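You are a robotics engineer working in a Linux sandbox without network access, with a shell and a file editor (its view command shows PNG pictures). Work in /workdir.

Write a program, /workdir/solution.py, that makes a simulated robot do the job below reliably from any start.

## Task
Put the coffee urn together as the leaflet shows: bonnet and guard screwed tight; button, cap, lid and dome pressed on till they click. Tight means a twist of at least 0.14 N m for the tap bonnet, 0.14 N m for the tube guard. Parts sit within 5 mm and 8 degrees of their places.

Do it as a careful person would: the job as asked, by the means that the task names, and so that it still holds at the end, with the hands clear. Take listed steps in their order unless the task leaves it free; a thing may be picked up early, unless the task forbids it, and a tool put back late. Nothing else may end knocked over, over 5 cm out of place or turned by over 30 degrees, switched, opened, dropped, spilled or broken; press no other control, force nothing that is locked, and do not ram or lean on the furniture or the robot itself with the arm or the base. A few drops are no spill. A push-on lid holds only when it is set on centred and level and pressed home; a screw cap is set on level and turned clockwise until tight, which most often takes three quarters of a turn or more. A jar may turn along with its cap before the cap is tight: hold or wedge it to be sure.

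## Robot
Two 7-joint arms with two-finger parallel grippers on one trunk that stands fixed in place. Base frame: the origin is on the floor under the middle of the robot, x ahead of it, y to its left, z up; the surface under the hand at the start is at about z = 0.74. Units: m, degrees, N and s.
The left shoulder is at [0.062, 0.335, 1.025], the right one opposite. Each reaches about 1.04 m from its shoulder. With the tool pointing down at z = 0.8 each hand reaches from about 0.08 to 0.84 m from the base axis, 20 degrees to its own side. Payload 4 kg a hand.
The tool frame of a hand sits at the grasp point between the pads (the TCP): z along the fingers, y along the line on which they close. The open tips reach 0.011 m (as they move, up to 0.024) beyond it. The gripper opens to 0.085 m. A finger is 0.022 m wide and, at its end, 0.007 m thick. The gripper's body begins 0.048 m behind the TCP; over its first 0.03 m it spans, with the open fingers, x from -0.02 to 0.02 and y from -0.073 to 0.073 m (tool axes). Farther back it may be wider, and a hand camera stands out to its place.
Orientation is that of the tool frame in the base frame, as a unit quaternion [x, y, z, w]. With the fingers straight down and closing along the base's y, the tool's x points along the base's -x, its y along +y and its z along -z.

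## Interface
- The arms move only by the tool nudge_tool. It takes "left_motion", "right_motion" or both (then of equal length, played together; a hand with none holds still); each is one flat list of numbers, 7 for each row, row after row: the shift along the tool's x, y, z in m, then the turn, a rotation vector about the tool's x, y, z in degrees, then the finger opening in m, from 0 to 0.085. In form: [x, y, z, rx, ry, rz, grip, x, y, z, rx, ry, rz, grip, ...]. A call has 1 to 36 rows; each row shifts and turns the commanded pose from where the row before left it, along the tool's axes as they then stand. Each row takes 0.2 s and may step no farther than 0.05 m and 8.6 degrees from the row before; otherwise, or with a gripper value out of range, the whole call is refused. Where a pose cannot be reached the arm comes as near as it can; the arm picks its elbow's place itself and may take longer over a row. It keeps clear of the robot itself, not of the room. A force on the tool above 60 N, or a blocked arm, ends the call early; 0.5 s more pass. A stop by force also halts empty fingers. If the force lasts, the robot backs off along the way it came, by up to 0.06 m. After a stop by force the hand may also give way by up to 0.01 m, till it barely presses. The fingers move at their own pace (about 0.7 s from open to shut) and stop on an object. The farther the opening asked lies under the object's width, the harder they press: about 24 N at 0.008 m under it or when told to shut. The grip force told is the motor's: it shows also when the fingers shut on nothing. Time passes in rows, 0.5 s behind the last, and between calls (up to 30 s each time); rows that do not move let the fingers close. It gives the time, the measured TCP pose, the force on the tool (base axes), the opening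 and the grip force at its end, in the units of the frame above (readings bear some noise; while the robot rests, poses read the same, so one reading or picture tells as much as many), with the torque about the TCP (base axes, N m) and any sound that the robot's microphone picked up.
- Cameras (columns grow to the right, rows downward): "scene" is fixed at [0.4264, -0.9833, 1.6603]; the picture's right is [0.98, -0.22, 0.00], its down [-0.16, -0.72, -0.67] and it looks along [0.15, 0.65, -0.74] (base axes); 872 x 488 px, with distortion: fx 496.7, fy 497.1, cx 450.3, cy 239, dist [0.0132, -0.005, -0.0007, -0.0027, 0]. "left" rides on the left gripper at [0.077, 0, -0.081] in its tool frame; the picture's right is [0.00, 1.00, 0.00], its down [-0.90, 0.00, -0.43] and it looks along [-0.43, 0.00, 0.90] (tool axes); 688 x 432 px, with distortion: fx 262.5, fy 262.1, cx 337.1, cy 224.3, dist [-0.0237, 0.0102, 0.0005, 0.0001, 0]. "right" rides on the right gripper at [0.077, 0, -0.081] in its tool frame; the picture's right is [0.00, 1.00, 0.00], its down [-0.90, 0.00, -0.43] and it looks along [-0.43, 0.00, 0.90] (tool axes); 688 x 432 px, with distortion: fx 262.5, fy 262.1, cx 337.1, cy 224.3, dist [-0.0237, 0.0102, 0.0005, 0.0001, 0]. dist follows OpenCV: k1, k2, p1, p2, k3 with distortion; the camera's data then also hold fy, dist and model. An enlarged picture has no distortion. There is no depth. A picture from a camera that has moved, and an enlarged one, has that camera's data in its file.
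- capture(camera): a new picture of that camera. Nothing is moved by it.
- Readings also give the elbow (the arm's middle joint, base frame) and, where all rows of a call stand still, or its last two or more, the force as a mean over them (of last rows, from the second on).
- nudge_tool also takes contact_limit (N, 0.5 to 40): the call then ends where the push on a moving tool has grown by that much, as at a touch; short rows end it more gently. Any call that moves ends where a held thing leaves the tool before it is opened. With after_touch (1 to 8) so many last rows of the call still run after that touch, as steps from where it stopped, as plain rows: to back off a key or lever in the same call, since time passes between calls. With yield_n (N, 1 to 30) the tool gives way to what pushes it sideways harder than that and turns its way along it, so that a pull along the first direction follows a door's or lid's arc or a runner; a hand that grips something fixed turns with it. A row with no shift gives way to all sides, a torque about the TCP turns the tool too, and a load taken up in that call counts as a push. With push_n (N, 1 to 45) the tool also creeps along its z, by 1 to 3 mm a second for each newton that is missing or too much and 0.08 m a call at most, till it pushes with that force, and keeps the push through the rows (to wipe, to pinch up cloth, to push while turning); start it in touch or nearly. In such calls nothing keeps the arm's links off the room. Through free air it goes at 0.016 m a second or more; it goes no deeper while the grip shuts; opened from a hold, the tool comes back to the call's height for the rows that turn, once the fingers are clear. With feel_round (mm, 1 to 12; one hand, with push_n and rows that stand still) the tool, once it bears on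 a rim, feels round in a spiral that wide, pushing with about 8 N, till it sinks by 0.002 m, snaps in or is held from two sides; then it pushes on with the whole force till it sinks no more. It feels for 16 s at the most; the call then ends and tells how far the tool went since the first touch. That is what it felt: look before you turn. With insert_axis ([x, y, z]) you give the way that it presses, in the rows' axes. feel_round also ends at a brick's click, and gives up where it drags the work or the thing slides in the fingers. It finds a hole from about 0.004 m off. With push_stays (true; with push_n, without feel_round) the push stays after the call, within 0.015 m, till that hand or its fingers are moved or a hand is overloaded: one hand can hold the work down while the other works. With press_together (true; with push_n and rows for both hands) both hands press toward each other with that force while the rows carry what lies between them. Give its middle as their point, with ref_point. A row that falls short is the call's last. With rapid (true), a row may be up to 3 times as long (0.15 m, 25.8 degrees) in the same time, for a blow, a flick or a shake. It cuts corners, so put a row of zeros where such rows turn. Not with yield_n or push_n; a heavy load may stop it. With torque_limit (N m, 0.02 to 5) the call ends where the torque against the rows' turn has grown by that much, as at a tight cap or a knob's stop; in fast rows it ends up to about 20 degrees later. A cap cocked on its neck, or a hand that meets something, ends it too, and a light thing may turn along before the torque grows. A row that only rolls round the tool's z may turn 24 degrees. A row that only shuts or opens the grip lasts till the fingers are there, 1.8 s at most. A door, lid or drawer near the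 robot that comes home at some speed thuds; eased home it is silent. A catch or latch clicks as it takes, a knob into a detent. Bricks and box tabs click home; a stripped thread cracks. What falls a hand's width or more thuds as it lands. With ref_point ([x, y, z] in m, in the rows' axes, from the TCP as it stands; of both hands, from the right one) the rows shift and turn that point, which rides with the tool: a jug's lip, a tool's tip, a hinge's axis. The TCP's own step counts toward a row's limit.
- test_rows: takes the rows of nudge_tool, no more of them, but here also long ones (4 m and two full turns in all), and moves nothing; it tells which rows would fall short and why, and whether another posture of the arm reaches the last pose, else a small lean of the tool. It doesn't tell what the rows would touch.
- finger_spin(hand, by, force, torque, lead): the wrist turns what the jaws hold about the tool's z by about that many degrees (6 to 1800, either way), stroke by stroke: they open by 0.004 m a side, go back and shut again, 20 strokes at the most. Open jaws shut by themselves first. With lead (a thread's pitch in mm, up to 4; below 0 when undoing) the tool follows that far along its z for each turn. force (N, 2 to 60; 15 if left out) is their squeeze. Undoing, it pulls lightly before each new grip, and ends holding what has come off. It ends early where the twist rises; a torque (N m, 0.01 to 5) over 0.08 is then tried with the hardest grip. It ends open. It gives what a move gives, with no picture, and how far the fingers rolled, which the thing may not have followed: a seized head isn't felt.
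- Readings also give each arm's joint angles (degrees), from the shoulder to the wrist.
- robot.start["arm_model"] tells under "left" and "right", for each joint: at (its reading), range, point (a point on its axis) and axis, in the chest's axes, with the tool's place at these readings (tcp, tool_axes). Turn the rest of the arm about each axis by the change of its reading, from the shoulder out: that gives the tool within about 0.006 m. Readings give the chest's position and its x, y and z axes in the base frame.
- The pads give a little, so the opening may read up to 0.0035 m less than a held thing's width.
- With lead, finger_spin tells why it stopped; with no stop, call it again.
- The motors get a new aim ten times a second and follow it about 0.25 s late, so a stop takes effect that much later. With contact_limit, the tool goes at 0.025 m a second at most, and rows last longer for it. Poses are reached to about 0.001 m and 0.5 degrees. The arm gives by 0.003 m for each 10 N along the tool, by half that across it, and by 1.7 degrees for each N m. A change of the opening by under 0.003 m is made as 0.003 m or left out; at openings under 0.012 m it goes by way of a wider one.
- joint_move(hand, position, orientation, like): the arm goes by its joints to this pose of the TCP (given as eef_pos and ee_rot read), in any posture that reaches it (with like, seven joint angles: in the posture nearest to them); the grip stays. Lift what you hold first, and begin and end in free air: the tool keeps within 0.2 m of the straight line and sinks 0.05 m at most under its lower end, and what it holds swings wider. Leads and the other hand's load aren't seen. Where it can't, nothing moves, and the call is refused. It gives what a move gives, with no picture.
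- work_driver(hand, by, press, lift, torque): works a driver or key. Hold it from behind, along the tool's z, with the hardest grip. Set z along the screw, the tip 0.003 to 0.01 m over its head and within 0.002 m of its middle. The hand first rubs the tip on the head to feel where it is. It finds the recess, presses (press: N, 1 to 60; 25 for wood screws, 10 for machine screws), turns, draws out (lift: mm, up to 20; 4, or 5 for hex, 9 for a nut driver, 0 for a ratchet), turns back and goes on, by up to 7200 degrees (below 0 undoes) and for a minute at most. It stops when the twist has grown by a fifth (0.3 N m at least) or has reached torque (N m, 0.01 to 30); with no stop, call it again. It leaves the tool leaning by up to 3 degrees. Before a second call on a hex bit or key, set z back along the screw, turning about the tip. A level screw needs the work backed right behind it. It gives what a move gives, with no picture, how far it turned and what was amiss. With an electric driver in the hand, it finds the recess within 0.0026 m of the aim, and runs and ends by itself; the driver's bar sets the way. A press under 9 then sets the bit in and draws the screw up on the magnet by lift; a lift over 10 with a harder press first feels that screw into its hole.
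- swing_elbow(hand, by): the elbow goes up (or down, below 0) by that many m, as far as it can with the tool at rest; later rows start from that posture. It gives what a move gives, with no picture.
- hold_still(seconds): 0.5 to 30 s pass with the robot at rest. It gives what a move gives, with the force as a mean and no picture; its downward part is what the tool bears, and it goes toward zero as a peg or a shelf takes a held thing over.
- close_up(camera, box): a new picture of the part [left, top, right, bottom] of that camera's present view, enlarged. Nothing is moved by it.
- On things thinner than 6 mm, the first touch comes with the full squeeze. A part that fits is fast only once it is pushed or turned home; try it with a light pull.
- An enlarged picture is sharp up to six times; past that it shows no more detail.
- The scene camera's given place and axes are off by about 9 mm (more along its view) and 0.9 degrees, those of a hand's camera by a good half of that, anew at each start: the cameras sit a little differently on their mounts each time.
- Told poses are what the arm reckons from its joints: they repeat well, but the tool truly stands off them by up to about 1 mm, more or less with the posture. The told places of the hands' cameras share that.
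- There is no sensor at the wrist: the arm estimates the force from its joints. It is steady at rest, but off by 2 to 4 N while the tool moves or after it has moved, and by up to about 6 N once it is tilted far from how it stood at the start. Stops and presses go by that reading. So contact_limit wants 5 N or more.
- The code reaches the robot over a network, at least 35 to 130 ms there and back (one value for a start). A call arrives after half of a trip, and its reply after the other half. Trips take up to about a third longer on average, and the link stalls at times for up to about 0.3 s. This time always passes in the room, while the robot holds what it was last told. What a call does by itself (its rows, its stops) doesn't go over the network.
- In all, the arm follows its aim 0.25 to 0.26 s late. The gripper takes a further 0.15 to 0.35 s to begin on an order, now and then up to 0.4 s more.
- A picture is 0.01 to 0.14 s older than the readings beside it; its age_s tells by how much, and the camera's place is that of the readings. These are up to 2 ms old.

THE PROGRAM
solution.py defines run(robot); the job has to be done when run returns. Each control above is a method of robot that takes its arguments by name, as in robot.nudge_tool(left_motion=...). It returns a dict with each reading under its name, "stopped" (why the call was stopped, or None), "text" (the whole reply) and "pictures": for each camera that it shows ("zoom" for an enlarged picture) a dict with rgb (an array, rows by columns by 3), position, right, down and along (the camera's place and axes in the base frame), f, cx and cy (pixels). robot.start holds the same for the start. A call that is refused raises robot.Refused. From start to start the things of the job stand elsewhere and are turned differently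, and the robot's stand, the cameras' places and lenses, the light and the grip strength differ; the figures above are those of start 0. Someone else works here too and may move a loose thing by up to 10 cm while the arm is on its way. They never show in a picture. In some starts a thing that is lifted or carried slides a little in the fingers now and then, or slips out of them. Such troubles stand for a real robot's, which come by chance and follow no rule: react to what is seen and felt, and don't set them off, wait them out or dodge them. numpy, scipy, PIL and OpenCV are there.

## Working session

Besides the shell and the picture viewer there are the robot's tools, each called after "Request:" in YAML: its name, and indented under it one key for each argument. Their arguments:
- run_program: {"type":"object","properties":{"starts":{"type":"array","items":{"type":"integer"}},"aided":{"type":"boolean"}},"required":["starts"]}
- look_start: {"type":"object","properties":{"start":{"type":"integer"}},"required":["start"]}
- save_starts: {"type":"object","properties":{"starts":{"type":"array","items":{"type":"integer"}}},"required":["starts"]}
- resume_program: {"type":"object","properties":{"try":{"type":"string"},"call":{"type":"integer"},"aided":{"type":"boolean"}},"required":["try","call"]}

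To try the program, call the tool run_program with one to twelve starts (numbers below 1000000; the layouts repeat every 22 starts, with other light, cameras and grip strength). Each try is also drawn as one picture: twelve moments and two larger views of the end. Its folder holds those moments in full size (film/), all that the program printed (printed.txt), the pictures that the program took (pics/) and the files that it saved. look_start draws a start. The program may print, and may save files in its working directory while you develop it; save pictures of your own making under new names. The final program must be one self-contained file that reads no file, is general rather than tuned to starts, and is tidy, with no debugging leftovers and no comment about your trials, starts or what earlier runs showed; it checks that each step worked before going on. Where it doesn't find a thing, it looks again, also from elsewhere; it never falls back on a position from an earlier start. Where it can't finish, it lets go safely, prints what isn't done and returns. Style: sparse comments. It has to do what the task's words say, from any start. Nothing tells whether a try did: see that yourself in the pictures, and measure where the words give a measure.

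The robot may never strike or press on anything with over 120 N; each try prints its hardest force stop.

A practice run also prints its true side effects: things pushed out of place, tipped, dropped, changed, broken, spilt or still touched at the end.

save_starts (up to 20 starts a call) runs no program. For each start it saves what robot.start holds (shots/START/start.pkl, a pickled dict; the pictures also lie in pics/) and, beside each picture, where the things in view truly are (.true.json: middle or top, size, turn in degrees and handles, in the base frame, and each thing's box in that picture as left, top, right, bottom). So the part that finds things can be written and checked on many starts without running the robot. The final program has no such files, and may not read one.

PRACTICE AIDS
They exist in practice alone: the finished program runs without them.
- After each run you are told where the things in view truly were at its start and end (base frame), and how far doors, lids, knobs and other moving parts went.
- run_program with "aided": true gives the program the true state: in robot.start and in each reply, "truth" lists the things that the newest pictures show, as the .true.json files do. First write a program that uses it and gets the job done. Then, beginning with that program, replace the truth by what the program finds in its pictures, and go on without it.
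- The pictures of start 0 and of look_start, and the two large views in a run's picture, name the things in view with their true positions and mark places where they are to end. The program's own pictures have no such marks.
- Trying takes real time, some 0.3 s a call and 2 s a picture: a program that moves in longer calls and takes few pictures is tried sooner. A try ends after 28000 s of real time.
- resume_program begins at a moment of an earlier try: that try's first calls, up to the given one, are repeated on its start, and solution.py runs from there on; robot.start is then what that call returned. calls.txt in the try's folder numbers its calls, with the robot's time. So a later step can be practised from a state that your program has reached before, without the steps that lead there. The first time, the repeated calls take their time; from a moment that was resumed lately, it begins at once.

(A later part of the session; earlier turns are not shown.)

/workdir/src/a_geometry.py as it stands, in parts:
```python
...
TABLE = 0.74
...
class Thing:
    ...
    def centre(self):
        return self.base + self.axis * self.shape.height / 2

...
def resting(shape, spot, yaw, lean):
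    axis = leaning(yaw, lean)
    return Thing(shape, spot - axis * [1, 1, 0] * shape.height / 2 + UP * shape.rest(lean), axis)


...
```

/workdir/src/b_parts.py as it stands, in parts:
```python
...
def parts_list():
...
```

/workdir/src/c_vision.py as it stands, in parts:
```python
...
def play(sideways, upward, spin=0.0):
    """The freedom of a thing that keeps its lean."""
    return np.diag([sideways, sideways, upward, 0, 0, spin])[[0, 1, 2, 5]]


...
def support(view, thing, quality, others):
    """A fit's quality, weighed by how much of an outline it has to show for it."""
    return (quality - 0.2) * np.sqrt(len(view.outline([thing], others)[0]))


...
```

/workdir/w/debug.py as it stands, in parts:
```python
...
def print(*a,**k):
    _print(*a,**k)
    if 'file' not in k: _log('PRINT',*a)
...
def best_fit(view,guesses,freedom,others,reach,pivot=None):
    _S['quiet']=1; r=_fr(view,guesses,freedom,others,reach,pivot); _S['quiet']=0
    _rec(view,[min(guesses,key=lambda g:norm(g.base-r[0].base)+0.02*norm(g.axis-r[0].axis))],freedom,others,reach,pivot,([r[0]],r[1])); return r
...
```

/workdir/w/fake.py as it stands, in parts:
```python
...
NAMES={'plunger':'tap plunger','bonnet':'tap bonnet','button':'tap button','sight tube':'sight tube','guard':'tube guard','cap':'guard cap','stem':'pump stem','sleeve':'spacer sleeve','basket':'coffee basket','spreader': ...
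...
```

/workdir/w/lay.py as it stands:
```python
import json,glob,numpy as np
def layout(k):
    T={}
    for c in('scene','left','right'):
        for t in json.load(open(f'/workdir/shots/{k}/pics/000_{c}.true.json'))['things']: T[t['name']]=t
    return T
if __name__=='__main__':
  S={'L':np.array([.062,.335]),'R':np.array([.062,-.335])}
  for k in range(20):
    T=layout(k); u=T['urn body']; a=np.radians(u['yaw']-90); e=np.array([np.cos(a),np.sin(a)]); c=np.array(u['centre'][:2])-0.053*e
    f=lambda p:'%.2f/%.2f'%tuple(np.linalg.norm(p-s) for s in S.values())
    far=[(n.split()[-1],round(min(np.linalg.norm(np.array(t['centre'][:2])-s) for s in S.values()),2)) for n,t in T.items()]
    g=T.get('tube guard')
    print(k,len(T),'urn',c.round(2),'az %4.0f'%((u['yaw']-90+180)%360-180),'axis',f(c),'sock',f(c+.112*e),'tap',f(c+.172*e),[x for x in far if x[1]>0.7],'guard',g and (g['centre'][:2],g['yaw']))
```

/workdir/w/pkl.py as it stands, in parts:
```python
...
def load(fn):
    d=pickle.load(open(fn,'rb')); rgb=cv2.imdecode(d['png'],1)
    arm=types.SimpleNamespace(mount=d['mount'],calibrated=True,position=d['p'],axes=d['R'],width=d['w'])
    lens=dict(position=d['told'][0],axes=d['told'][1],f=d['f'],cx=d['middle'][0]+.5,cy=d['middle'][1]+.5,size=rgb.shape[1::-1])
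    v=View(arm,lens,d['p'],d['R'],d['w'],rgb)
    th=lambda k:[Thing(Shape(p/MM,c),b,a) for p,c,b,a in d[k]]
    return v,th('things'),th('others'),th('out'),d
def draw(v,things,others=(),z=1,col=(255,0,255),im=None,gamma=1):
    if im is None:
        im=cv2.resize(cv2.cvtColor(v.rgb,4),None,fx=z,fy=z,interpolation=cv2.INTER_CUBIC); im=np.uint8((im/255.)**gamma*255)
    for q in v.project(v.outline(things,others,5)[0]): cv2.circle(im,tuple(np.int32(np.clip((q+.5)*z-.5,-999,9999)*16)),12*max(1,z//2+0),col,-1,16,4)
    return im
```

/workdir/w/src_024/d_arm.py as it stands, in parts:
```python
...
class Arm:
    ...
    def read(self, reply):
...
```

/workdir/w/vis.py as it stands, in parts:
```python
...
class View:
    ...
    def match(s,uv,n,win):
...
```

```bash
cd /workdir && grep -v SITE runs/033_start66/log.txt | awk '$1>=1090 && $1<=1132' | cut -c1-220 | grep -v "TRUTH moved" | tail -62; grep -v SITE runs/033_start66/log.txt | grep -n "TRUTH moved" | head -20 | cut -c1-200
```

```text
1090 t1510     . r  1  [ 592.3 -218.   262.8] [-17.7  12.7] F [-4.5 -1.1 32.2] Tz0.13 T7+0.23 w27.7 b226.4  
1091 t1510     . r  1  [ 592.3 -218.   262.7] [-17.7  12.7] F [-4.8 -1.1 33.5] Tz0.13 T7+0.24 w27.7 b226.3  
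1092 t1511     . r  1  [ 592.3 -217.9  262.7] [-17.7  12.7] F [-5.4 -1.2 35.1] Tz0.13 T7+0.24 w27.7 b226.3  
1093 t1512     . r  1  [ 592.4 -217.9  262.7] [-17.7  12.7] F [-5.8 -1.4 36.5] Tz0.12 T7+0.23 w27.7 b226.3  
1094 t1513     . r  1  [ 592.4 -217.9  262.6] [-17.7  12.8] F [-6.2 -1.2 38.1] Tz0.11 T7+0.23 w27.7 b226.2  
1095 t1514     . r  1  [ 592.4 -217.9  262.6] [-17.7  12.8] F [-7.  -1.1 40.9] Tz0.09 T7+0.23 w27.7 b226.2  
1096 t1514     . r  1  [ 592.4 -217.9  262.6] [-17.8  12.9] F [-7.4 -1.4 42.6] Tz0.09 T7+0.22 w27.7 b226.2  
1096 t1514 PRINT Trying again: the dome does not click.
1097 t1516     . r  6  [ 591.9 -217.6  262.8] [-17.6  11.9] F [3.2 0.5 3.1] Tz0.14 T7+0.20 w27.7 b226.4 q27,27,18 
1097 t1516 > insert right dome 
1098 t1517     . r  2  [ 577.1 -212.8  289. ] [-17.5  11.6] F [ 1.9  0.  -0.9] Tz0.15 T7+0.18 w27.4 b252.6  
1098 t1517 > measure_load right
1099 t1517   fit fits/170_dome_measure_load q0.29 shift [-4.1  1.9  0.7] turn 1.8
1099 t1517   fit fits/171_dome_measure_load q0.41 shift [-3.   0.6  0.5] turn 3.4
1099 t1517 < measure_load err [-0.8  0.6 -5.9] tilt 6.2/173 cpu2.1
1099 t1517 > sight right well
1100 t1517   fit fits/172_dome_sight q0.66 shift [-0.2  0.1  1. ] turn 0.0
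1100 t1517 < sight urn err [-0.3  0.3] 3.4 cpu0.3
1101 t1521     . r  1  [ 596.2 -218.7  287. ] [-17.5   5.6] F [ 0.6  0.2 -1. ] Tz0.13 T7+0.17 w27.4 b253.1  
1102 t1522     . r  2  [ 596.1 -218.9  274.4] [-17.5   5.7] F [ 0.3  0.9 -0.4] Tz0.09 T7+0.13 w27.4 b240.5  
1103 t1522     . r  2  [ 594.7 -218.8  274.8] [-17.5   5.6] F [ 0.8  0.6 -0.4] Tz0.04 T7+0.07 w27.4 b240.9  
1104 t1525     . r  11 c6 [ 595.  -218.3  265.4] [-17.5   5.6] F [1.1 0.1 0.6] Tz0.03 T7+0.05 w27.4 b231.5  stopped in row 11 (right hand): the force on the tool changed by as much as was asked; the commanded pose now li
1105 t1526     . r  1  [ 595.  -218.3  265.4] [-17.5   5.7] F [0.9 0.  2.6] Tz0.03 T7+0.05 w27.4 b231.5  
1106 t1527     . r  1  [ 595.  -218.3  265.4] [-17.5   5.7] F [ 0.7 -0.2  4.3] Tz0.03 T7+0.05 w27.4 b231.5  
1107 t1528     . r  1  [ 594.9 -218.3  265.3] [-17.5   5.8] F [-0.3 -0.4  7.4] Tz0.03 T7+0.06 w27.4 b231.4  
1108 t1528     . r  1  [ 594.9 -218.3  265.3] [-17.5   5.9] F [-0.5 -0.4  8.7] Tz0.03 T7+0.06 w27.4 b231.4  
1109 t1529     . r  1  [ 594.8 -218.3  265.3] [-17.5   5.9] F [-0.9 -0.5  9.9] Tz0.02 T7+0.05 w27.4 b231.4  
1110 t1530     . r  1  [ 594.8 -218.3  265.3] [-17.5   6. ] F [-1.3 -0.7 11.5] Tz0.03 T7+0.05 w27.4 b231.4  
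1111 t1530     . r  1  [ 594.8 -218.3  265.3] [-17.5   6. ] F [-1.7 -0.5 12.9] Tz0.02 T7+0.05 w27.4 b231.4  
1112 t1531     . r  1  [ 594.7 -218.2  265.2] [-17.5   6.1] F [-1.9 -0.6 14.5] Tz0.02 T7+0.05 w27.4 b231.3  
1113 t1532     . r  1  [ 594.7 -218.2  265.2] [-17.5   6.2] F [-2.9 -0.9 17.1] Tz0.02 T7+0.05 w27.4 b231.3  
1114 t1533     . r  1  [ 594.6 -218.2  265. ] [-17.5   6.2] F [-3.1 -1.  18.5] Tz0.01 T7+0.04 w27.4 b231.1  
1115 t1534     . r  1  [ 595.  -218.2  264.7] [-17.5   6.2] F [-4.2 -0.4 19.2] Tz0.01 T7+0.03 w27.4 b230.8  
1116 t1534     . r  1  [ 594.7 -218.2  264.2] [-17.5   6.2] F [-4.4 -0.9 20. ] Tz0.03 T7+0.05 w27.4 b230.3  
1117 t1535     . r  1  [ 594.4 -218.2  264. ] [-17.5   6.2] F [-4.6 -1.5 21.5] Tz0.04 T7+0.06 w27.4 b230.1  
1118 t1536     . r  1  [ 594.6 -218.2  263.6] [-17.5   6.2] F [-5.2 -1.  22.2] Tz0.06 T7+0.08 w27.4 b229.7  
1119 t1537     . r  1  [ 594.8 -218.2  262.7] [-17.5   6.2] F [-5.2 -0.9 22.4] Tz0.08 T7+0.10 w27.4 b228.8  
1120 t1538     . r  1  [ 594.5 -218.2  262.6] [-17.5   6.2] F [-5.  -2.  24.3] Tz0.09 T7+0.11 w27.4 b228.7  
1121 t1538     . r  1  [ 594.6 -218.2  262.5] [-17.5   6.3] F [-5.7 -1.9 27.5] Tz0.05 T7+0.08 w27.4 b228.6  
1122 t1539     . r  1  [ 594.8 -218.2  262.5] [-17.5   6.2] F [-6.5 -1.1 29.2] Tz0.04 T7+0.07 w27.4 b228.6  
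1123 t1540     . r  1  [ 594.6 -218.2  262.4] [-17.6   6.3] F [-6.5 -1.8 30. ] Tz0.03 T7+0.07 w27.4 b228.5  
1124 t1540     . r  1  [ 594.9 -218.2  262.4] [-17.6   6.3] F [-7.3 -1.2 31.9] Tz0.03 T7+0.07 w27.4 b228.5  
1125 t1541     . r  1  [ 594.7 -218.2  262.4] [-17.6   6.4] F [-7.1 -2.2 33.3] Tz0.03 T7+0.07 w27.4 b228.5  
1126 t1542     . r  1  [ 594.9 -218.2  262.4] [-17.6   6.3] F [-8.  -1.5 34.8] Tz0.00 T7+0.04 w27.4 b228.5  
1127 t1543     . r  1  [ 594.7 -218.2  262.3] [-17.6   6.4] F [-8.3 -2.2 37.7] Tz0.00 T7+0.05 w27.4 b228.4  
1128 t1544     . r  1  [ 595.  -218.2  262.3] [-17.6   6.4] F [-9.1 -1.5 39.3] Tz-0.02 T7+0.03 w27.4 b228.4  
1129 t1544     . r  1  [ 594.8 -218.2  262.3] [-17.6   6.6] F [-8.9 -2.2 40.5] Tz-0.02 T7+0.04 w27.4 b228.4  
1130 t1545     . r  1  [ 594.7 -218.2  262.2] [-17.6   6.6] F [-9.3 -2.4 42.1] Tz-0.02 T7+0.04 w27.4 b228.3  
1130 t1545 PRINT Trying again: the dome does not click.
1131 t1547     . r  5  [ 594.8 -218.2  262.3] [-17.5   5.6] F [-1.3  0.   6.8] Tz0.04 T7+0.07 w27.4 b228.4 q23,31,17 
1131 t1547 > set_down right  
1132 t1549     . r  7  [ 462.4 -121.2  264.3] [5.  3.4] F [ 0.2  0.1 11.8] Tz0.11 T7+0.13 w27.4 b230.5 q34,19,9 
173:148 t251    TRUTH moved tap plunger [ 761. -207.  103.] -3.0 0 -> [ 762. -211.  103.] -5.0 0
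174:148 t251    TRUTH moved tap bonnet [ 762. -207.  105.] 73.0 0 -> [ 763. -211.  105.] -76.0 0
379:304 t469    TRUTH moved lid dome [531. -17.  14.] 85.0 0 -> [582.  21.  15.] -156.0 170
381:305 t470    TRUTH moved lid dome [582.  21.  15.] -156.0 170 -> [580.  20.  14.] -150.0 180
428:339 t525    TRUTH moved tube guard [474.  28.  13.] 120.0 92 -> [470.  32.  12.] -38.0 92
799:635 t964    TRUTH moved spacer sleeve [ 590. -219.  142.] 145.0 0 -> [ 592. -219.  131.] 150.0 0
1435:1132 t1549    TRUTH moved urn body [ 646. -216.  102.] 93.0 0 -> [ 584. -166.  147.] 88.0 36
1436:1132 t1549    TRUTH moved tap plunger [ 765. -210.  103.] -5.0 0 -> [ 689. -148.  199.] 1.0 37
1437:1132 t1549    TRUTH moved sight tube [ 705. -213.  138.] -73.0 0 -> [ 619. -143.  201.] -80.0 38
1438:1132 t1549    TRUTH moved pump stem [ 593. -219.  132.] 138.0 0 -> [ 520. -160.  146.] 137.0 40
1439:1132 t1549    TRUTH moved spacer sleeve [ 592. -219.  131.] 150.0 0 -> [ 520. -160.  145.] 153.0 40
1440:1132 t1549    TRUTH moved coffee basket [ 592. -219.  161.] -101.0 0 -> [ 505. -148.  168.] -106.0 40
1441:1132 t1549    TRUTH moved spreader plate [ 592. -219.  190.] 80.0 0 -> [ 491. -137.  192.] 75.0 40
1442:1132 t1549    TRUTH moved tap bonnet [ 765. -210.  103.] -50.0 0 -> [ 690. -149.  199.] -53.0 36
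1443:1132 t1549    TRUTH moved tap button [ 765. -210.  127.] -29.0 0 -> [ 677. -139.  219.] -26.0 37
1444:1132 t1549    TRUTH moved tube guard [ 705. -213.  140.] 157.0 0 -> [ 619. -144.  204.] 160.0 36
1445:1132 t1549    TRUTH moved guard cap [ 705. -213.  184.] -123.0 0 -> [ 599. -128.  239.] -124.0 36
1446:1132 t1549    TRUTH moved urn lid [ 593. -218.  218.] -26.0 0 -> [ 484. -132.  218.] -23.0 36
1448:1133 t1550    TRUTH moved urn body [ 584. -166.  147.] 88.0 36 -> [ 606. -136.  117.] 50.0 82
1449:1133 t1550    TRUTH moved tap plunger [ 689. -148.  199.] 1.0 37 -> [688. -80. 182.] 37.0 83
```

```bash
cd /workdir && grep -v SITE runs/033_start66/log.txt | awk '$1>=283 && $1<=345' | cut -c1-200 | head -120
```

```text
283 t435     . r  4  [ 703.4 -213.5  321.5] [60.9 10. ] F [-0.5  0.4 -0.6] Tz-0.10 T7-0.08 w20.9   
284 t435   fit fits/049_guard_empty q0.17 shift [-4.2  3.4 -0.3] turn 0.0
285 t437     . r  5  [ 703.4 -213.4  321.7] [27.8  9.9] F [0.6 1.2 0.2] Tz-0.03 T7-0.00 w20.9  q5,44,-8 
286 t439     . r  5  [ 703.4 -213.   321.5] [-5.6  9.9] F [ 1.3  2.1 -0.3] Tz0.02 T7+0.07 w20.9  q11,43,0 
287 t440     . r  5  [ 703.2 -213.4  320.6] [-39.    9.7] F [-0.2  0.8  0.3] Tz0.02 T7+0.03 w20.9  q16,47,8 
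288 t440   fit fits/050_guard_empty q0.18 shift [-3.  -4.4 -0.2] turn 0.0
288 t440 > install guard
288 t440 > pick guard
288 t440 > plan guard
288 t440 < plan right [120. -30.] [475.  30.   0.] [-48.5  60. ] cpu1.1
289 t444     . r  6  [ 607.1 -195.   290.4] [-1.8 -1.9] F [ 0.6  1.9 -0.5] Tz0.01 T7+0.00 w33.4  q12,38,-2 
290 t446     . r  6  [ 510.7 -175.8  258.3] [ 35.4 -13.3] F [ 0.9  1.1 -1.9] Tz-0.03 T7-0.02 w33.4  q15,35,-10 
291 t448     . r  6  [ 414.1 -157.   225.7] [ 72.8 -25.3] F [ 2.6  0.  -0.1] Tz-0.03 T7+0.02 w33.4  q26,31,-17 
292 t450     . r  7  [ 409.3 -140.6   73. ] [120.1 -30. ] F [1.4 0.6 0.2] Tz0.02 T7+0.09 w33.4  q35,41,-20 
292 t450 > locate right guard
293 t450   fit fits/051_guard_locate q0.54 shift [-3.3 -2.2 -0.7] turn 3.3
293 t450 < locate err [ 0.2 -0.1  0.4] tilt 91.6/92 cpu2.0
293 t450 > plan guard
293 t450 < plan right [113.7 -30. ] [475.  30.   0.] [-48.5  60. ] cpu1.0
294 t454     . r  1  [ 410.1 -140.5   73.4] [113.9 -29.9] F [0.3 0.6 0.1] Tz0.17 T7+0.13 w33.4   
294 t454 > locate right guard
295 t454   fit fits/052_guard_locate q0.58 shift [ 0.6  0.1 -0.2] turn 0.4
295 t454 < locate err [ 0.9 -0.   0.4] tilt 91.6/92 cpu1.8
296 t456     . r  1  [ 410.7 -141.1   73.5] [114.  -29.9] F [0.  1.1 0. ] Tz0.18 T7+0.13 w33.4   
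297 t457     . r  2  [ 411.1 -139.4   72. ] [114.  -29.9] F [0.6 0.9 0.9] Tz0.18 T7+0.15 w33.4   
298 t460     . r  9 c6 [ 410.8 -139.7   28.1] [114.  -29.9] F [2.6 0.6 1.3] Tz-0.01 T7+0.11 w33.4   
299 t461     . r  1  [ 410.8 -139.6   28.1] [113.5 -29.9] F [2.4 1.1 0.8] Tz-0.03 T7+0.11 w22.0   
300 t462     . r  4  [ 411.  -139.6   72.2] [113.5 -29.9] F [ 1.8  0.9 -1.5] Tz0.01 T7+0.07 w22.0 b57.8  
300 t462 > set_down right  
301 t464     . r  5  [ 420.8 -110.3   94.4] [ 83.1 -15.2] F [ 0.7  0.4 -1.4] Tz0.01 T7+0.03 w22.0 b57.3 q24,40,-22 
302 t465     . r  5  [429.1 -81.4 117.2] [52.1 -0.5] F [ 0.2 -0.1 -0.6] Tz0.01 T7+0.01 w22.0 b59.8 q20,33,-20 
303 t467     . r  5  [437.7 -51.5 138.5] [21.2 14.3] F [ 1.2  1.  -1.2] Tz-0.02 T7-0.00 w22.0 b64.4 q33,25,-7 
304 t469    TRUTH moved lid dome [531. -17.  14.] 85.0 0 -> [582.  21.  15.] -156.0 170
304 t469     . r  7  [445.7 -21.3 133.8] [-1.2 29.8] F [ 2.1 -0.1  0.3] Tz0.04 T7+0.01 w12.9 b47.6 q72,30,26 stopped in row 5 (right hand): the held thing left the tool; the commanded pose is now the 
305 t470    TRUTH moved lid dome [582.  21.  15.] -156.0 170 -> [580.  20.  14.] -150.0 180
305 t470     . r  1  [445.5 -21.3 133.7] [-1.2 29.8] F [1.8 0.1 0.4] Tz0.04 T7+0.02 w31.5   
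305 t470 PRINT Trying again: the guard slipped out of the fingers.
305 t470 > search guard
306 t472     . r  5  [330.5  39.5 243.4] [-30.   24.9] F [1.7 0.2 0.8] Tz-0.01 T7+0.05 w31.5  q88,26,27 
308 t474     . r  6  [363.3  -8.5 255.3] [ 4.9 17.6] F [1.  0.8 0.3] Tz0.06 T7+0.11 w31.5  q71,13,19 
309 t476     . r  6  [395.  -55.4 266.3] [40.1 10.3] F [-1.3  1.2 -0.4] Tz-0.03 T7+0.04 w31.5  q49,12,13 
311 t478     . r  6  [435.9 -94.8 254.8] [75.4 17.4] F [-0.5  2.8 -0.2] Tz-0.08 T7-0.03 w31.5  q28,13,7 
312 t479     . r  6  [ 476.4 -134.3  243.4] [110.2  24.9] F [ 0.   2.6 -1.9] Tz-0.04 T7-0.13 w31.5  q11,25,3 
313 t479 < search err [-2.7  3.1  0.4] tilt 91.6/92 cpu1.9
313 t479 > pick guard
313 t479 > plan guard
313 t479 < plan left [-165.  -20.] [506.1  61.1  13.7] [ 45. -20.] cpu1.1
314 t484     . r  6  [ 460.3 -229.3  288.9] [73.1 16.8] F [ 0.5  2.9 -0.4] Tz-0.06 T7-0.07 w31.5  q13,11,13 
315 t486     . r  6  [ 445.4 -325.   334.5] [36.5  8.5] F [ 2.1  1.3 -0.8] Tz-0.04 T7-0.03 w31.5  q13,5,19 
316 t488     . r  6  [ 430.6 -420.2  379.7] [-0.1 -0.2] F [ 0.7  2.  -1.5] Tz0.13 T7+0.13 w31.5  q8,9,27 
317 t489     . l  6  [443.5 219.5 303.7] [-41.3  -5.5] F [-0.8 -0.6  0.3] Tz0.17 T7+0.19 w33.8  q30,16,16 
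318 t492     . l  6  [457.4 108.9 228.3] [-82.4  -9.7] F [ 0.  -0.3  1.2] Tz-0.01 T7+0.04 w33.8  q37,28,6 
319 t494     . l  6  [470.1  -2.2 152.6] [-123.6  -14.6] F [-1.3  0.   0.2] Tz0.06 T7+0.12 w33.8  q46,39,-1 
320 t496     . l  6  [ 483.3 -114.6   74. ] [-165.3  -20.2] F [-1.2  0.3  1.7] Tz0.05 T7+0.10 w33.8  q52,50,-6 
320 t496 > locate left guard
321 t496   fit fits/053_guard_locate q0.13 shift [-16.8 -12.8  -0.5] turn 0.0
321 t496   fit fits/054_guard_locate q0.58 shift [ 1.2 -3.8  0.1] turn 3.4
321 t496   fit fits/055_guard_locate q0.16 shift [12.1 -2.7  0.3] turn 0.0
321 t496 < locate err [-1.5 -0.7  0.4] tilt 91.6/92 cpu2.3
322 t499     . l  1  [ 493.5 -150.5   74. ] [-160.6  -20.2] F [-0.7 -0.3  0.2] Tz0.03 T7+0.06 w33.8   
323 t500     . l  2  [ 493.4 -150.6   74.5] [-160.7  -20.2] F [-0.4 -0.8  1.4] Tz0.13 T7+0.15 w33.8   
324 t502     . l  2  [ 493.  -149.7   73.7] [-160.7  -20.2] F [-1.  -1.   1.9] Tz0.10 T7+0.12 w33.8   
325 t504     . l  10 c6 [ 492.7 -149.5   28.9] [-160.7  -20.2] F [-0.5 -0.2  0.9] Tz0.13 T7+0.14 w33.8   
326 t505     . l  1  [ 492.7 -149.5   28.9] [-160.7  -20.3] F [-0.6 -0.1  1.1] Tz0.12 T7+0.14 w25.8   
327 t507     . l  4  [ 493.3 -148.6   74.2] [-160.7  -20.2] F [ 0.1 -0.2 -0.8] Tz0.04 T7+0.06 w25.8 b59.0  
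327 t507 > set_down left  
328 t509     . l  7  [483.3 -62.4 100.3] [-118.9  -19.8] F [-0.3  0.5  0.1] Tz0.00 T7+0.08 w25.5 b85.1 q53,52,2 
329 t511     . l  7  [472.6  24.2 127.2] [-76.8 -19.2] F [-0.9 -1.2  0.5] Tz-0.11 T7+0.05 w25.5 b111.9 q47,48,8 
330 t512     . l  6  [484.3  36.8 105.4] [-36.2 -19.5] F [-1.1 -0.5  1.3] Tz0.02 T7+0.12 w25.5 b90.2 q40,53,13 
331 t514     . l  6  [495.8  49.4  85.8] [  4.2 -19.9] F [-0.8 -1.5  0. ] Tz0.09 T7+0.12 w25.5 b70.6 q35,53,19 
332 t516     . l  6  [507.6  62.5  64.7] [ 44.9 -20.1] F [ 0.3 -0.2  0.6] Tz0.14 T7+0.10 w25.5 b49.5 q33,50,24 
332 t516 > measure_load left
333 t516   fit fits/056_guard_measure_load q0.50 shift [ 0.7  0.3 -1.2] turn 0.2
333 t516   fit fits/057_guard_measure_load q0.52 shift [-0.6 -1.2 -0.2] turn 0.8
333 t516 < measure_load err [ 1.3  0.9 -0.1] tilt 91.6/92 cpu0.8
334 t518     . l  2  [507.2  62.1  60.3] [ 44.7 -20. ] F [0.3 0.4 1.4] Tz0.19 T7+0.14 w25.5 b43.7  
335 t519     . l  2  [506.   62.   60.1] [ 44.7 -20. ] F [1.  0.3 0.6] Tz0.14 T7+0.10 w25.5 b43.5  
336 t520     . l  5 c6 [506.2  61.7  36. ] [ 44.8 -20.1] F [-0.6 -1.1  0.8] Tz0.19 T7+0.17 w25.5 b19.4  
337 t523     . l  11 c6 [506.5  61.2  29.4] [ 44.8 -20.1] F [-0.4 -0.2  2. ] Tz0.27 T7+0.23 w25.5 b12.8  stopped in row 9 (left hand): the force on the tool changed by as much as was asked; the comman
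338 t524     . l  1  [506.3  61.2  30.3] [ 44.8 -19.9] F [-0.2 -0.2  0.4] Tz0.25 T7+0.21 w25.5 b13.7  
338 t524 > let_go left
339 t525    TRUTH moved tube guard [474.  28.  13.] 120.0 92 -> [470.  32.  12.] -38.0 92
339 t525     . l  1  [506.3  61.1  30.4] [ 44.8 -19.9] F [-0.3 -0.2  0.9] Tz0.25 T7+0.21 w35.7 b13.8  
340 t526     . l  4  [506.2  61.4  74.2] [ 44.9 -20. ] F [ 0.1 -1.1 -0.1] Tz0.07 T7+0.07 w35.7   
340 t526 > pick guard
340 t526 > plan guard
340 t526 < plan left [-135.  -30.] [475.  30.   0.] [-141.4   60. ] cpu1.0
341 t529     . l  7  [506.8  58.2 101.5] [  0.3 -19.8] F [-1.7  0.3 -0.9] Tz0.05 T7+0.04 w35.7  q33,53,17 
342 t531     . l  7  [507.3  55.8 128.3] [-44.5 -19.5] F [-1.1 -0.3  0.3] Tz-0.11 T7+0.03 w35.7  q39,52,13 
343 t533     . l  7  [474.5  26.5 100.5] [-89.7 -24.9] F [-1.7 -1.  -0.4] Tz-0.19 T7-0.02 w35.7  q49,51,6 
344 t535     . l  7  [441.   -3.7  71.5] [-135.3  -30.1] F [-1.1 -0.9 -0.1] Tz0.13 T7+0.17 w35.7  q61,46,4 
344 t535 > locate left guard
345 t535   fit fits/058_guard_locate q0.59 shift [-6.   1.1 -1.2] turn 3.5
345 t535 < locate err [-1.  -1.2  0.4] tilt 91.6/92 cpu2.0
```

```bash
cd /workdir && ls w; cat w/fits.py; cat w/ed.py; cat w/exp_site.py; cat w/exp_force.py; ls runs | wc -l; du -sh runs
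```

```text
base.py
build.py
cal.py
col.py
debug.py
dev.py
ed.py
exp.py
exp_force.py
exp_site.py
exp_tq.py
exp_tq2.py
fake.py
fits.py
ins.py
lay.py
leaf.png
leaf.py
lg.sh
m1.png
m2.png
m3.png
m4.npy
meas.py
meas2.py
mont.py
o1.txt
o2.txt
o_after.txt
o_before.txt
opt.py
ortho.py
pk.py
pkl.py
plan_view.py
press.py
quals.py
sc0.png
sc12.png
sc16.png
sc4.png
sc8.png
seat.py
shapes.py
slips.py
src_022
src_024
sv.py
t17.py
t_disc.py
t_edge.py
t_empty.py
t_fall.py
t_leaf.py
t_leaf2.py
t_leaf3.py
t_load.py
t_loc.py
t_ov.py
t_room.py
t_route.py
t_sight.py
t_survey.py
t_tap.py
t_tight.py
t_tight2.py
t_tight3.py
t_wide.py
t_z.py
tight_1.pkl
tight_2.pkl
tq.py
tq2.py
twist.py
v1.png
vis.py
"""fits.py out cols scale files..."""
import sys,cv2,numpy as np
cols,sc=int(sys.argv[1]),float(sys.argv[2]); ims=[cv2.resize(cv2.imread(f),None,fx=sc,fy=sc,interpolation=cv2.INTER_AREA) for f in sys.argv[3:]]
ims+=[ims[0]*0]*(-len(ims)%cols)
cv2.imwrite('/workdir/w/m1.png',np.vstack([np.hstack(ims[i:i+cols]) for i in range(0,len(ims),cols)]))
def sub(f,a,b,n=1):
    f={'a':'a_geometry','b':'b_parts','c':'c_vision','d':'d_arm','e':'e_plan','f':'f_job'}.get(f,f); f=f if '/' in f else '/workdir/src/%s.py'%f
    s=open(f).read(); assert s.count(a)>=1,(f,a); assert n==0 or s.count(a)==1,('many',f,a); open(f,'w').write(s.replace(a,b))
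def swap(f,start,end,new):
    """replace from start up to (not including) end"""
    f={'a':'a_geometry','b':'b_parts','c':'c_vision','d':'d_arm','e':'e_plan','f':'f_job'}.get(f,f); f=f if '/' in f else '/workdir/src/%s.py'%f
    s=open(f).read(); i=s.index(start); j=s.index(end,i+1) if end else len(s); open(f,'w').write(s[:i]+new+s[j:])

def _probe(j,p,tag):
    site=j.site(p.site); arm=min(j.arms,key=lambda a:norm(a.position-site)); _S['part']=p
    try:
        if tag=='empty':
            pose=j.grasps(arm,p,j.berth(p,p.release),p.clear+0.015-p.release)
            if not pose: return
            pose=min(pose.values(),key=lambda o:o[0])[1]; j.travel(arm,shifted(pose,UP*(p.clear+0.02-p.release)))
        berths, pose = [j.berth(p, h) for h in np.arange(p.seat, p.meet + GAP, 0.004)], shifted(arm.pose, UP * 0.005)
        for twist in (0, 50, -50):
            with suppress(Setback):
                _S['ctx']=tag
                j.go_look(arm, berths[:1], pose + [0, 0, 0.02 * abs(twist) / 50, twist, 0])
                view = arm.photograph(berths, 0.015)
                seen, quality = best_fit(view, berths, play(0.002, 0.002), j.solids(p), 0.005)
                _log('SITE',tag,p.name.split()[-1],'%.2f %.1f %.1f %.1f'%(quality,support(view,seen,quality,j.solids(p)),1000*norm((seen.base - berths[0].base)[:2]),1000*(seen.base[2]-p.seat)))
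    except Setback as e: _log('SITE fail',e)
_in=Job.install
def _i(j,p):
    _probe(j,p,'empty'); _in(j,p); _probe(j,p,'full')
Job.install=_i

import random as _r
_mode={}
def _m(p): return _mode.setdefault(p.name,_r.choice(['room','room','drop','drop','none']))
_pl=Job.plan
def _plan(j,p):
    if _m(p)=='room': _mode[p.name]='none'; print('FORCE room',p.name); raise Cramped('forced')
    return _pl(j,p)
Job.plan=_plan
_sk=Arm.sink
def _sink(a,*x,**k):
    if _S['ctx']=='insert' and a.load and _m(a.part)=='drop':
        _mode[a.part.name]='none'; print('FORCE drop',a.part.name); o=a.opening; a.grip(a.width+0.004); a.grip(o)
    return _sk(a,*x,**k)
Arm.sink=_sink
110
7.5G	runs
```

```bash
cd /workdir && grep -h SITE runs/033*/log.txt | cut -d' ' -f3- | sort -k2,2 -k3,3 -k4,4 | awk '{print}' | head -20; grep -h SITE runs/033*/log.txt | wc -l
```

```text
SITE empty basket 0.11 -2.0 3.5 42.1
SITE empty basket 0.12 -1.7 3.9 40.0
SITE empty basket 0.12 -1.8 4.1 47.0
SITE empty basket 0.15 -1.2 2.3 43.6
SITE empty basket 0.16 -0.9 4.1 46.8
SITE empty basket 0.16 -1.0 3.5 46.8
SITE empty basket 0.16 -1.0 3.5 46.9
SITE empty basket 0.16 -1.0 4.1 46.5
SITE empty basket 0.17 -0.7 3.6 47.0
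SITE empty basket 0.21 0.2 4.4 51.9
SITE empty basket 0.21 0.3 4.0 51.9
SITE empty basket 0.24 0.8 4.5 54.5
SITE empty basket 0.29 1.9 3.7 51.1
SITE empty basket 0.29 2.1 4.3 53.9
SITE empty basket 0.30 2.2 3.5 53.6
SITE empty basket 0.30 2.2 3.8 51.9
SITE empty basket 0.31 2.3 3.1 52.9
SITE empty basket 0.31 2.4 2.7 52.0
SITE empty basket 0.32 2.7 1.6 53.4
SITE empty basket 0.33 2.7 1.6 50.8
571
```

```bash
cd /workdir && cat > w/t_site.py <<'E'
import glob,re,numpy as np,collections
D=collections.defaultdict(list)
for f in glob.glob('runs/033*/log.txt'):
    for l in open(f):
        m=re.match(r'(\d+) t\d+ SITE (empty|full) (\w+) (.*)',l)
        if m and not('start66' in f and m[3]=='dome' and m[2]=='full'): D[m[3],m[2]].append([float(x) for x in m[4].split()])
for p in 'plunger bonnet button tube guard cap stem sleeve basket spreader lid dome'.split():
    e,f=np.array(D[p,'empty']),np.array(D[p,'full'])
    ok=e[(e[:,2]<5)&(e[:,3]>-2.5)]
    print('%-9s empty n%d top q'%(p,len(e)),[tuple(x[[0,2,3]].tolist()) for x in ok[np.argsort(-ok[:,0])[:3]]],' | full q',np.percentile(f[:,0],[0,10,50,100]).round(2),'lat max',f[:,2].max(),'dz',f[:,3].min(),f[:,3].max())
E
python3 w/t_site.py; cat w/t_loc.py; cat w/pkl.py
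```

```text
plunger   empty n24 top q [(0.54, 1.4, 19.9), (0.53, 1.6, 20.0), (0.52, 1.7, 19.2)]  | full q [0.53 0.56 0.7  0.79] lat max 1.3 dz 0.1 5.0
bonnet    empty n24 top q [(0.22, 4.7, -0.3), (0.2, 4.0, 4.2), (0.19, 4.7, 16.3)]  | full q [0.65 0.68 0.72 0.76] lat max 2.0 dz 0.2 3.0
button    empty n24 top q [(0.16, 4.3, 4.4), (0.15, 4.8, -2.1), (0.14, 1.7, 13.1)]  | full q [0.81 0.82 0.85 0.89] lat max 1.6 dz 0.1 2.3
tube      empty n24 top q [(0.31, 1.2, 11.3), (0.26, 1.9, 11.0), (0.25, 1.4, 3.5)]  | full q [0.66 0.68 0.72 0.79] lat max 1.9 dz -0.1 3.3
guard     empty n24 top q [(0.2, 0.5, 3.8), (0.18, 1.8, 12.0), (0.16, 3.3, -0.9)]  | full q [0.61 0.63 0.67 0.72] lat max 1.4 dz -0.4 2.2
cap       empty n24 top q [(0.22, 2.6, -2.2), (0.19, 2.7, -2.3), (0.18, 3.3, -0.9)]  | full q [0.7  0.76 0.81 0.85] lat max 1.5 dz 1.1 3.4
stem      empty n23 top q [(0.36, 1.1, 4.3), (0.35, 4.9, 8.2), (0.35, 1.1, 0.1)]  | full q [0.58 0.61 0.64 0.73] lat max 1.4 dz -0.8 3.1
sleeve    empty n24 top q [(0.35, 3.3, -0.4), (0.34, 4.7, -1.0), (0.34, 3.7, -0.7)]  | full q [0.57 0.58 0.65 0.78] lat max 3.7 dz 0.5 6.8
basket    empty n24 top q [(0.36, 0.7, 51.6), (0.36, 0.3, 51.8), (0.35, 1.6, 51.5)]  | full q [0.49 0.56 0.62 0.67] lat max 1.6 dz -1.1 3.4
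spreader  empty n24 top q [(0.32, 0.8, -1.0), (0.31, 0.5, -0.8), (0.28, 1.2, -0.8)]  | full q [0.73 0.75 0.77 0.8 ] lat max 1.8 dz -1.3 3.2
lid       empty n24 top q [(0.25, 4.6, 0.7), (0.21, 3.0, -1.2), (0.21, 3.2, -2.0)]  | full q [0.64 0.66 0.68 0.73] lat max 1.5 dz -1.0 3.4
dome      empty n24 top q [(0.5, 1.2, 3.3), (0.48, 1.1, 2.6), (0.47, 4.2, -2.2)]  | full q [0.73 0.75 0.81 0.83] lat max 1.2 dz -2.7 -0.3
exec(open('/workdir/w/pkl.py').read())
import time
exec([l for l in open('/workdir/w/fake.py') if l.startswith('NAMES')][0])
P={p.name.split()[-1]:p for p in parts_list()}
ims=[]
for fn in sys.argv[1:]:
    v,th,ot,out,d=load(fn); part=th[0]; G=P[fn.split('_')[-2]]; part.shape=G.shape; t0=time.time()
    part.base[2]=TABLE+G.shape.rest(part.lean)+0.005*(G.name=='sight tube' and part.lean<1)
    b,q=fit_resting(v,part,G.leans,ot); t=d['truth'][NAMES[G.name]]
    print(fn[-40:],'q%.2f'%q,'err',(b.centre-t['centre'])*1000,'lean',round(b.lean),t['tilt'],'yaw',round(float(wrap(bearing(b.axis)-t['yaw'])),1),'%.1fs'%(time.time()-t0))
    ims.append(draw(v,[b],ot))
while len(ims)%2: ims.append(ims[0]*0)
cv2.imwrite('w/v1.png',np.vstack([np.hstack([i[:432,:688] for i in ims[k:k+2]]) for k in range(0,min(4,len(ims)),2)]))
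"""load a fit pickle as a View, with the current sources"""
import glob,pickle,types,sys
exec(''.join(open(f).read() for f in sorted(glob.glob('/workdir/src/*.py'))))
np.set_printoptions(precision=1,suppress=True,linewidth=200)
def load(fn):
    d=pickle.load(open(fn,'rb')); rgb=cv2.imdecode(d['png'],1)
    arm=types.SimpleNamespace(mount=d['mount'],calibrated=True,position=d['p'],axes=d['R'],width=d['w'])
    lens=dict(position=d['told'][0],axes=d['told'][1],f=d['f'],cx=d['middle'][0]+.5,cy=d['middle'][1]+.5,size=rgb.shape[1::-1])
    v=View(arm,lens,d['p'],d['R'],d['w'],rgb)
    th=lambda k:[Thing(Shape(p/MM,c),b,a) for p,c,b,a in d[k]]
    return v,th('things'),th('others'),th('out'),d
def draw(v,things,others=(),z=1,col=(255,0,255),im=None,gamma=1):
    if im is None:
        im=cv2.resize(cv2.cvtColor(v.rgb,4),None,fx=z,fy=z,interpolation=cv2.INTER_CUBIC); im=np.uint8((im/255.)**gamma*255)
    for q in v.project(v.outline(things,others,5)[0]): cv2.circle(im,tuple(np.int32(np.clip((q+.5)*z-.5,-999,9999)*16)),12*max(1,z//2+0),col,-1,16,4)
    return im
```

```bash
cd /workdir && cat > w/t_lean.py <<'E'
exec(open('/workdir/w/pkl.py').read())
exec([l for l in open('/workdir/w/fake.py') if l.startswith('NAMES')][0])
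P={p.name.split()[-1]:p for p in parts_list()}
seen=set()
for fn in sys.argv[1:]:
    v,th,ot,out,d=load(fn); G=P[fn.split('_')[-2]]; t=d['truth'].get(NAMES[G.name])
    key=(fn.split('/')[1],G.name,tuple(np.round(t['centre'],2)))
    if key in seen or t['centre'][2]>TABLE+0.06: continue
    seen.add(key)
    reach=0.011+G.shape.radius/3; spot=np.r_[th[0].centre[:2],TABLE]; fr=play(0.005,0.0008,0.004/G.extent); s=''
    for lean in G.leans:
        yaws=np.arange(0,360,0.13/G.extent) if 45<lean<135 else [0]
        b,q=best_fit(v,[resting(G.shape,spot,y,lean) for y in yaws],fr,ot,reach)
        s+=' | %3d q%.2f s%4.1f'%(lean,q,support(v,b,q,ot))
    print(G.name.ljust(8),fn[5:16].ljust(11),'true %3d'%t['tilt'],s,flush=True)
E
(python3 w/t_lean.py runs/03[23]*/fits/*_{dome,cap}_locate.pkl > w/o1.txt &  python3 w/t_lean.py runs/03[23]*/fits/*_{button,bonnet}_locate.pkl > w/o2.txt; wait); sort w/o1.txt w/o2.txt
```

```text
bonnet   032_start56 true   0  |   0 q0.62 s 5.7 |  90 q0.20 s 0.0 | 180 q0.32 s 2.1
bonnet   032_start57 true   0  |   0 q0.58 s 5.1 |  90 q0.18 s-0.3 | 180 q0.31 s 1.9
bonnet   032_start57 true   0  |   0 q0.62 s 5.8 |  90 q0.27 s 1.1 | 180 q0.33 s 2.2
bonnet   032_start58 true   0  |   0 q0.62 s 5.7 |  90 q0.23 s 0.4 | 180 q0.33 s 2.3
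bonnet   032_start59 true   0  |   0 q0.62 s 5.7 |  90 q0.23 s 0.5 | 180 q0.29 s 1.5
bonnet   032_start60 true   0  |   0 q0.63 s 5.9 |  90 q0.21 s 0.1 | 180 q0.34 s 2.5
bonnet   032_start61 true   0  |   0 q0.68 s 5.7 |  90 q0.15 s-0.5 | 180 q0.33 s 2.2
bonnet   032_start62 true   0  |   0 q0.61 s 5.5 |  90 q0.18 s-0.3 | 180 q0.31 s 1.9
bonnet   033_start66 true   0  |   0 q0.57 s 5.0 |  90 q0.20 s 0.1 | 180 q0.30 s 1.7
bonnet   033_start67 true   0  |   0 q0.60 s 5.4 |  90 q0.21 s 0.2 | 180 q0.32 s 2.1
bonnet   033_start68 true   0  |   0 q0.60 s 5.4 |  90 q0.18 s-0.4 | 180 q0.30 s 1.7
bonnet   033_start69 true   0  |   0 q0.05 s-2.0 |  90 q0.12 s-1.1 | 180 q0.05 s-2.6
bonnet   033_start69 true   0  |   0 q0.63 s 6.0 |  90 q0.26 s 1.0 | 180 q0.37 s 2.9
bonnet   033_start70 true   0  |   0 q0.61 s 5.6 |  90 q0.20 s 0.1 | 180 q0.32 s 2.1
bonnet   033_start71 true   0  |   0 q0.62 s 5.7 |  90 q0.24 s 0.6 | 180 q0.31 s 2.0
bonnet   033_start72 true   0  |   0 q0.65 s 6.1 |  90 q0.18 s-0.3 | 180 q0.33 s 2.3
bonnet   033_start73 true   0  |   0 q0.65 s 6.3 |  90 q0.28 s 1.2 | 180 q0.39 s 3.2
button   032_start56 true   0  |   0 q0.83 s 8.2 |  90 q0.28 s 1.1 | 180 q0.24 s 0.6
button   032_start57 true   0  |   0 q0.79 s 7.6 |  90 q0.26 s 0.8 | 180 q0.25 s 0.8
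button   032_start58 true   0  |   0 q0.77 s 7.1 |  90 q0.31 s 1.4 | 180 q0.23 s 0.5
button   032_start58 true   0  |   0 q0.78 s 7.5 |  90 q0.24 s 0.6 | 180 q0.24 s 0.7
button   032_start59 true   0  |   0 q0.81 s 7.7 |  90 q0.26 s 0.8 | 180 q0.24 s 0.6
button   032_start59 true   0  |   0 q0.81 s 7.8 |  90 q0.26 s 0.8 | 180 q0.23 s 0.5
button   032_start60 true   0  |   0 q0.77 s 7.3 |  90 q0.27 s 0.9 | 180 q0.21 s 0.2
button   032_start60 true   0  |   0 q0.83 s 8.1 |  90 q0.27 s 0.9 | 180 q0.25 s 0.8
button   032_start60 true  85  |   0 q0.25 s 0.7 |  90 q0.45 s 3.3 | 180 q0.18 s-0.3
button   032_start60 true  85  |   0 q0.31 s 1.4 |  90 q0.63 s 5.3 | 180 q0.24 s 0.6
button   032_start61 true   0  |   0 q0.80 s 7.3 |  90 q0.22 s 0.3 | 180 q0.22 s 0.3
button   032_start61 true   0  |   0 q0.82 s 7.8 |  90 q0.25 s 0.7 | 180 q0.23 s 0.5
button   032_start62 true   0  |   0 q0.03 s-2.2 |  90 q0.06 s-2.0 | 180 q0.04 s-2.6
button   033_start66 true   0  |   0 q0.79 s 7.4 |  90 q0.29 s 1.2 | 180 q0.24 s 0.6
button   033_start67 true   0  |   0 q0.78 s 7.5 |  90 q0.27 s 1.0 | 180 q0.23 s 0.5
button   033_start68 true   0  |   0 q0.77 s 7.1 |  90 q0.30 s 1.4 | 180 q0.25 s 0.7
button   033_start69 true   0  |   0 q0.80 s 7.8 |  90 q0.31 s 1.4 | 180 q0.26 s 1.0
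button   033_start70 true   0  |   0 q0.81 s 7.6 |  90 q0.32 s 1.6 | 180 q0.24 s 0.6
button   033_start71 true   0  |   0 q0.81 s 7.6 |  90 q0.32 s 1.6 | 180 q0.26 s 0.9
button   033_start72 true   0  |   0 q0.82 s 7.8 |  90 q0.27 s 0.9 | 180 q0.23 s 0.4
button   033_start73 true   0  |   0 q0.79 s 7.7 |  90 q0.31 s 1.4 | 180 q0.24 s 0.6
cap      032_start56 true   0  |   0 q0.85 s 9.6 |  90 q0.25 s 0.9 | 180 q0.42 s 3.5
cap      032_start57 true   0  |   0 q0.74 s 8.1 |  90 q0.32 s 1.8 | 180 q0.41 s 3.4
cap      032_start57 true   0  |   0 q0.79 s 8.7 |  90 q0.25 s 0.8 | 180 q0.47 s 4.4
cap      032_start58 true   0  |   0 q0.77 s 8.5 |  90 q0.27 s 1.2 | 180 q0.44 s 3.8
cap      032_start59 true   0  |   0 q0.80 s 9.0 |  90 q0.29 s 1.4 | 180 q0.42 s 3.5
cap      032_start59 true   0  |   0 q0.82 s 9.2 |  90 q0.25 s 0.9 | 180 q0.46 s 4.2
cap      032_start60 true   0  |   0 q0.76 s 8.3 |  90 q0.25 s 0.8 | 180 q0.38 s 3.0
cap      032_start60 true   0  |   0 q0.77 s 8.3 |  90 q0.24 s 0.6 | 180 q0.46 s 4.2
cap      032_start62 true   0  |   0 q0.79 s 8.7 |  90 q0.27 s 1.1 | 180 q0.42 s 3.6
cap      033_start66 true   0  |   0 q0.68 s 7.0 |  90 q0.24 s 0.6 | 180 q0.44 s 3.9
cap      033_start67 true   0  |   0 q0.79 s 8.7 |  90 q0.27 s 1.2 | 180 q0.43 s 3.7
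cap      033_start68 true   0  |   0 q0.78 s 8.5 |  90 q0.27 s 1.2 | 180 q0.42 s 3.6
cap      033_start69 true   0  |   0 q0.77 s 8.3 |  90 q0.30 s 1.8 | 180 q0.46 s 4.1
cap      033_start70 true   0  |   0 q0.80 s 8.8 |  90 q0.26 s 1.1 | 180 q0.45 s 4.0
cap      033_start71 true   0  |   0 q0.67 s 6.9 |  90 q0.24 s 0.6 | 180 q0.48 s 4.4
cap      033_start72 true   0  |   0 q0.82 s 9.1 |  90 q0.27 s 1.2 | 180 q0.43 s 3.8
cap      033_start73 true   0  |   0 q0.83 s 9.3 |  90 q0.27 s 1.2 | 180 q0.44 s 3.9
dome     032_start57 true   0  |   0 q0.73 s 6.9 |  90 q0.31 s 1.4 | 180 q0.29 s 1.6
dome     032_start58 true   0  |   0 q0.78 s 7.2 |  90 q0.34 s 1.8 | 180 q0.33 s 2.1
dome     032_start58 true   0  |   0 q0.79 s 7.5 |  90 q0.31 s 1.5 | 180 q0.36 s 2.5
dome     032_start59 true   0  |   0 q0.73 s 6.9 |  90 q0.30 s 1.3 | 180 q0.27 s 1.1
dome     032_start59 true   0  |   0 q0.78 s 7.3 |  90 q0.33 s 1.6 | 180 q0.33 s 2.1
dome     033_start66 true 180  |   0 q0.06 s-1.8 |  90 q0.07 s-1.5 | 180 q0.05 s-2.5
dome     033_start66 true 180  |   0 q0.50 s 3.8 |  90 q0.39 s 2.5 | 180 q0.30 s 1.6
dome     033_start66 true 180  |   0 q0.52 s 4.0 |  90 q0.41 s 2.7 | 180 q0.27 s 1.2
dome     033_start67 true   0  |   0 q0.71 s 6.7 |  90 q0.22 s 0.3 | 180 q0.31 s 1.8
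dome     033_start68 true   0  |   0 q0.77 s 7.5 |  90 q0.32 s 1.6 | 180 q0.26 s 1.0
dome     033_start69 true   0  |   0 q0.82 s 7.8 |  90 q0.33 s 1.7 | 180 q0.38 s 2.9
dome     033_start70 true   0  |   0 q0.61 s 5.3 |  90 q0.23 s 0.3 | 180 q0.36 s 2.6
dome     033_start71 true   0  |   0 q0.81 s 7.7 |  90 q0.33 s 1.7 | 180 q0.40 s 3.3
dome     033_start72 true   0  |   0 q0.76 s 7.2 |  90 q0.30 s 1.4 | 180 q0.28 s 1.3
dome     033_start73 true   0  |   0 q0.69 s 6.3 |  90 q0.25 s 0.6 | 180 q0.36 s 2.6
```

```bash
cd /workdir && ls runs/033_start66/fits/*dome_locate.pkl runs/033_start66/fits/*dome_meas*.pkl | head -8; cat > w/t_up.py <<'E'
exec(open('/workdir/w/pkl.py').read())
G=parts_list()[-1]; ims=[]
for fn in sys.argv[1:]:
    v,th,ot,out,d=load(fn); t=d['truth']['lid dome']; print(t)
    c=np.array(t['centre']); b=resting(G.shape,np.r_[c[:2],TABLE],0,180)
    ims.append(np.hstack([cv2.cvtColor(v.rgb,4),draw(v,[b],ot)]))
cv2.imwrite('w/v1.png',np.vstack(ims))
E
python3 w/t_up.py runs/033_start66/fits/151_dome_locate.pkl runs/033_start66/fits/157_dome_locate.pkl
```

```text
runs/033_start66/fits/150_dome_locate.pkl
runs/033_start66/fits/151_dome_locate.pkl
runs/033_start66/fits/152_dome_measure_load.pkl
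runs/033_start66/fits/153_dome_measure_load.pkl
runs/033_start66/fits/155_dome_measure_load.pkl
runs/033_start66/fits/156_dome_measure_load.pkl
runs/033_start66/fits/157_dome_locate.pkl
runs/033_start66/fits/158_dome_measure_load.pkl
{'name': 'lid dome', 'centre': [0.58, 0.02, 0.754], 'size': [0.028, 0.028, 0.028], 'yaw': -150.0, 'tilt': 180, 'foot_top_z': [0.74, 0.768]}
{'name': 'lid dome', 'centre': [0.5, 0.029, 0.754], 'size': [0.028, 0.028, 0.028], 'yaw': 154.0, 'tilt': 180, 'foot_top_z': [0.74, 0.768]}
```

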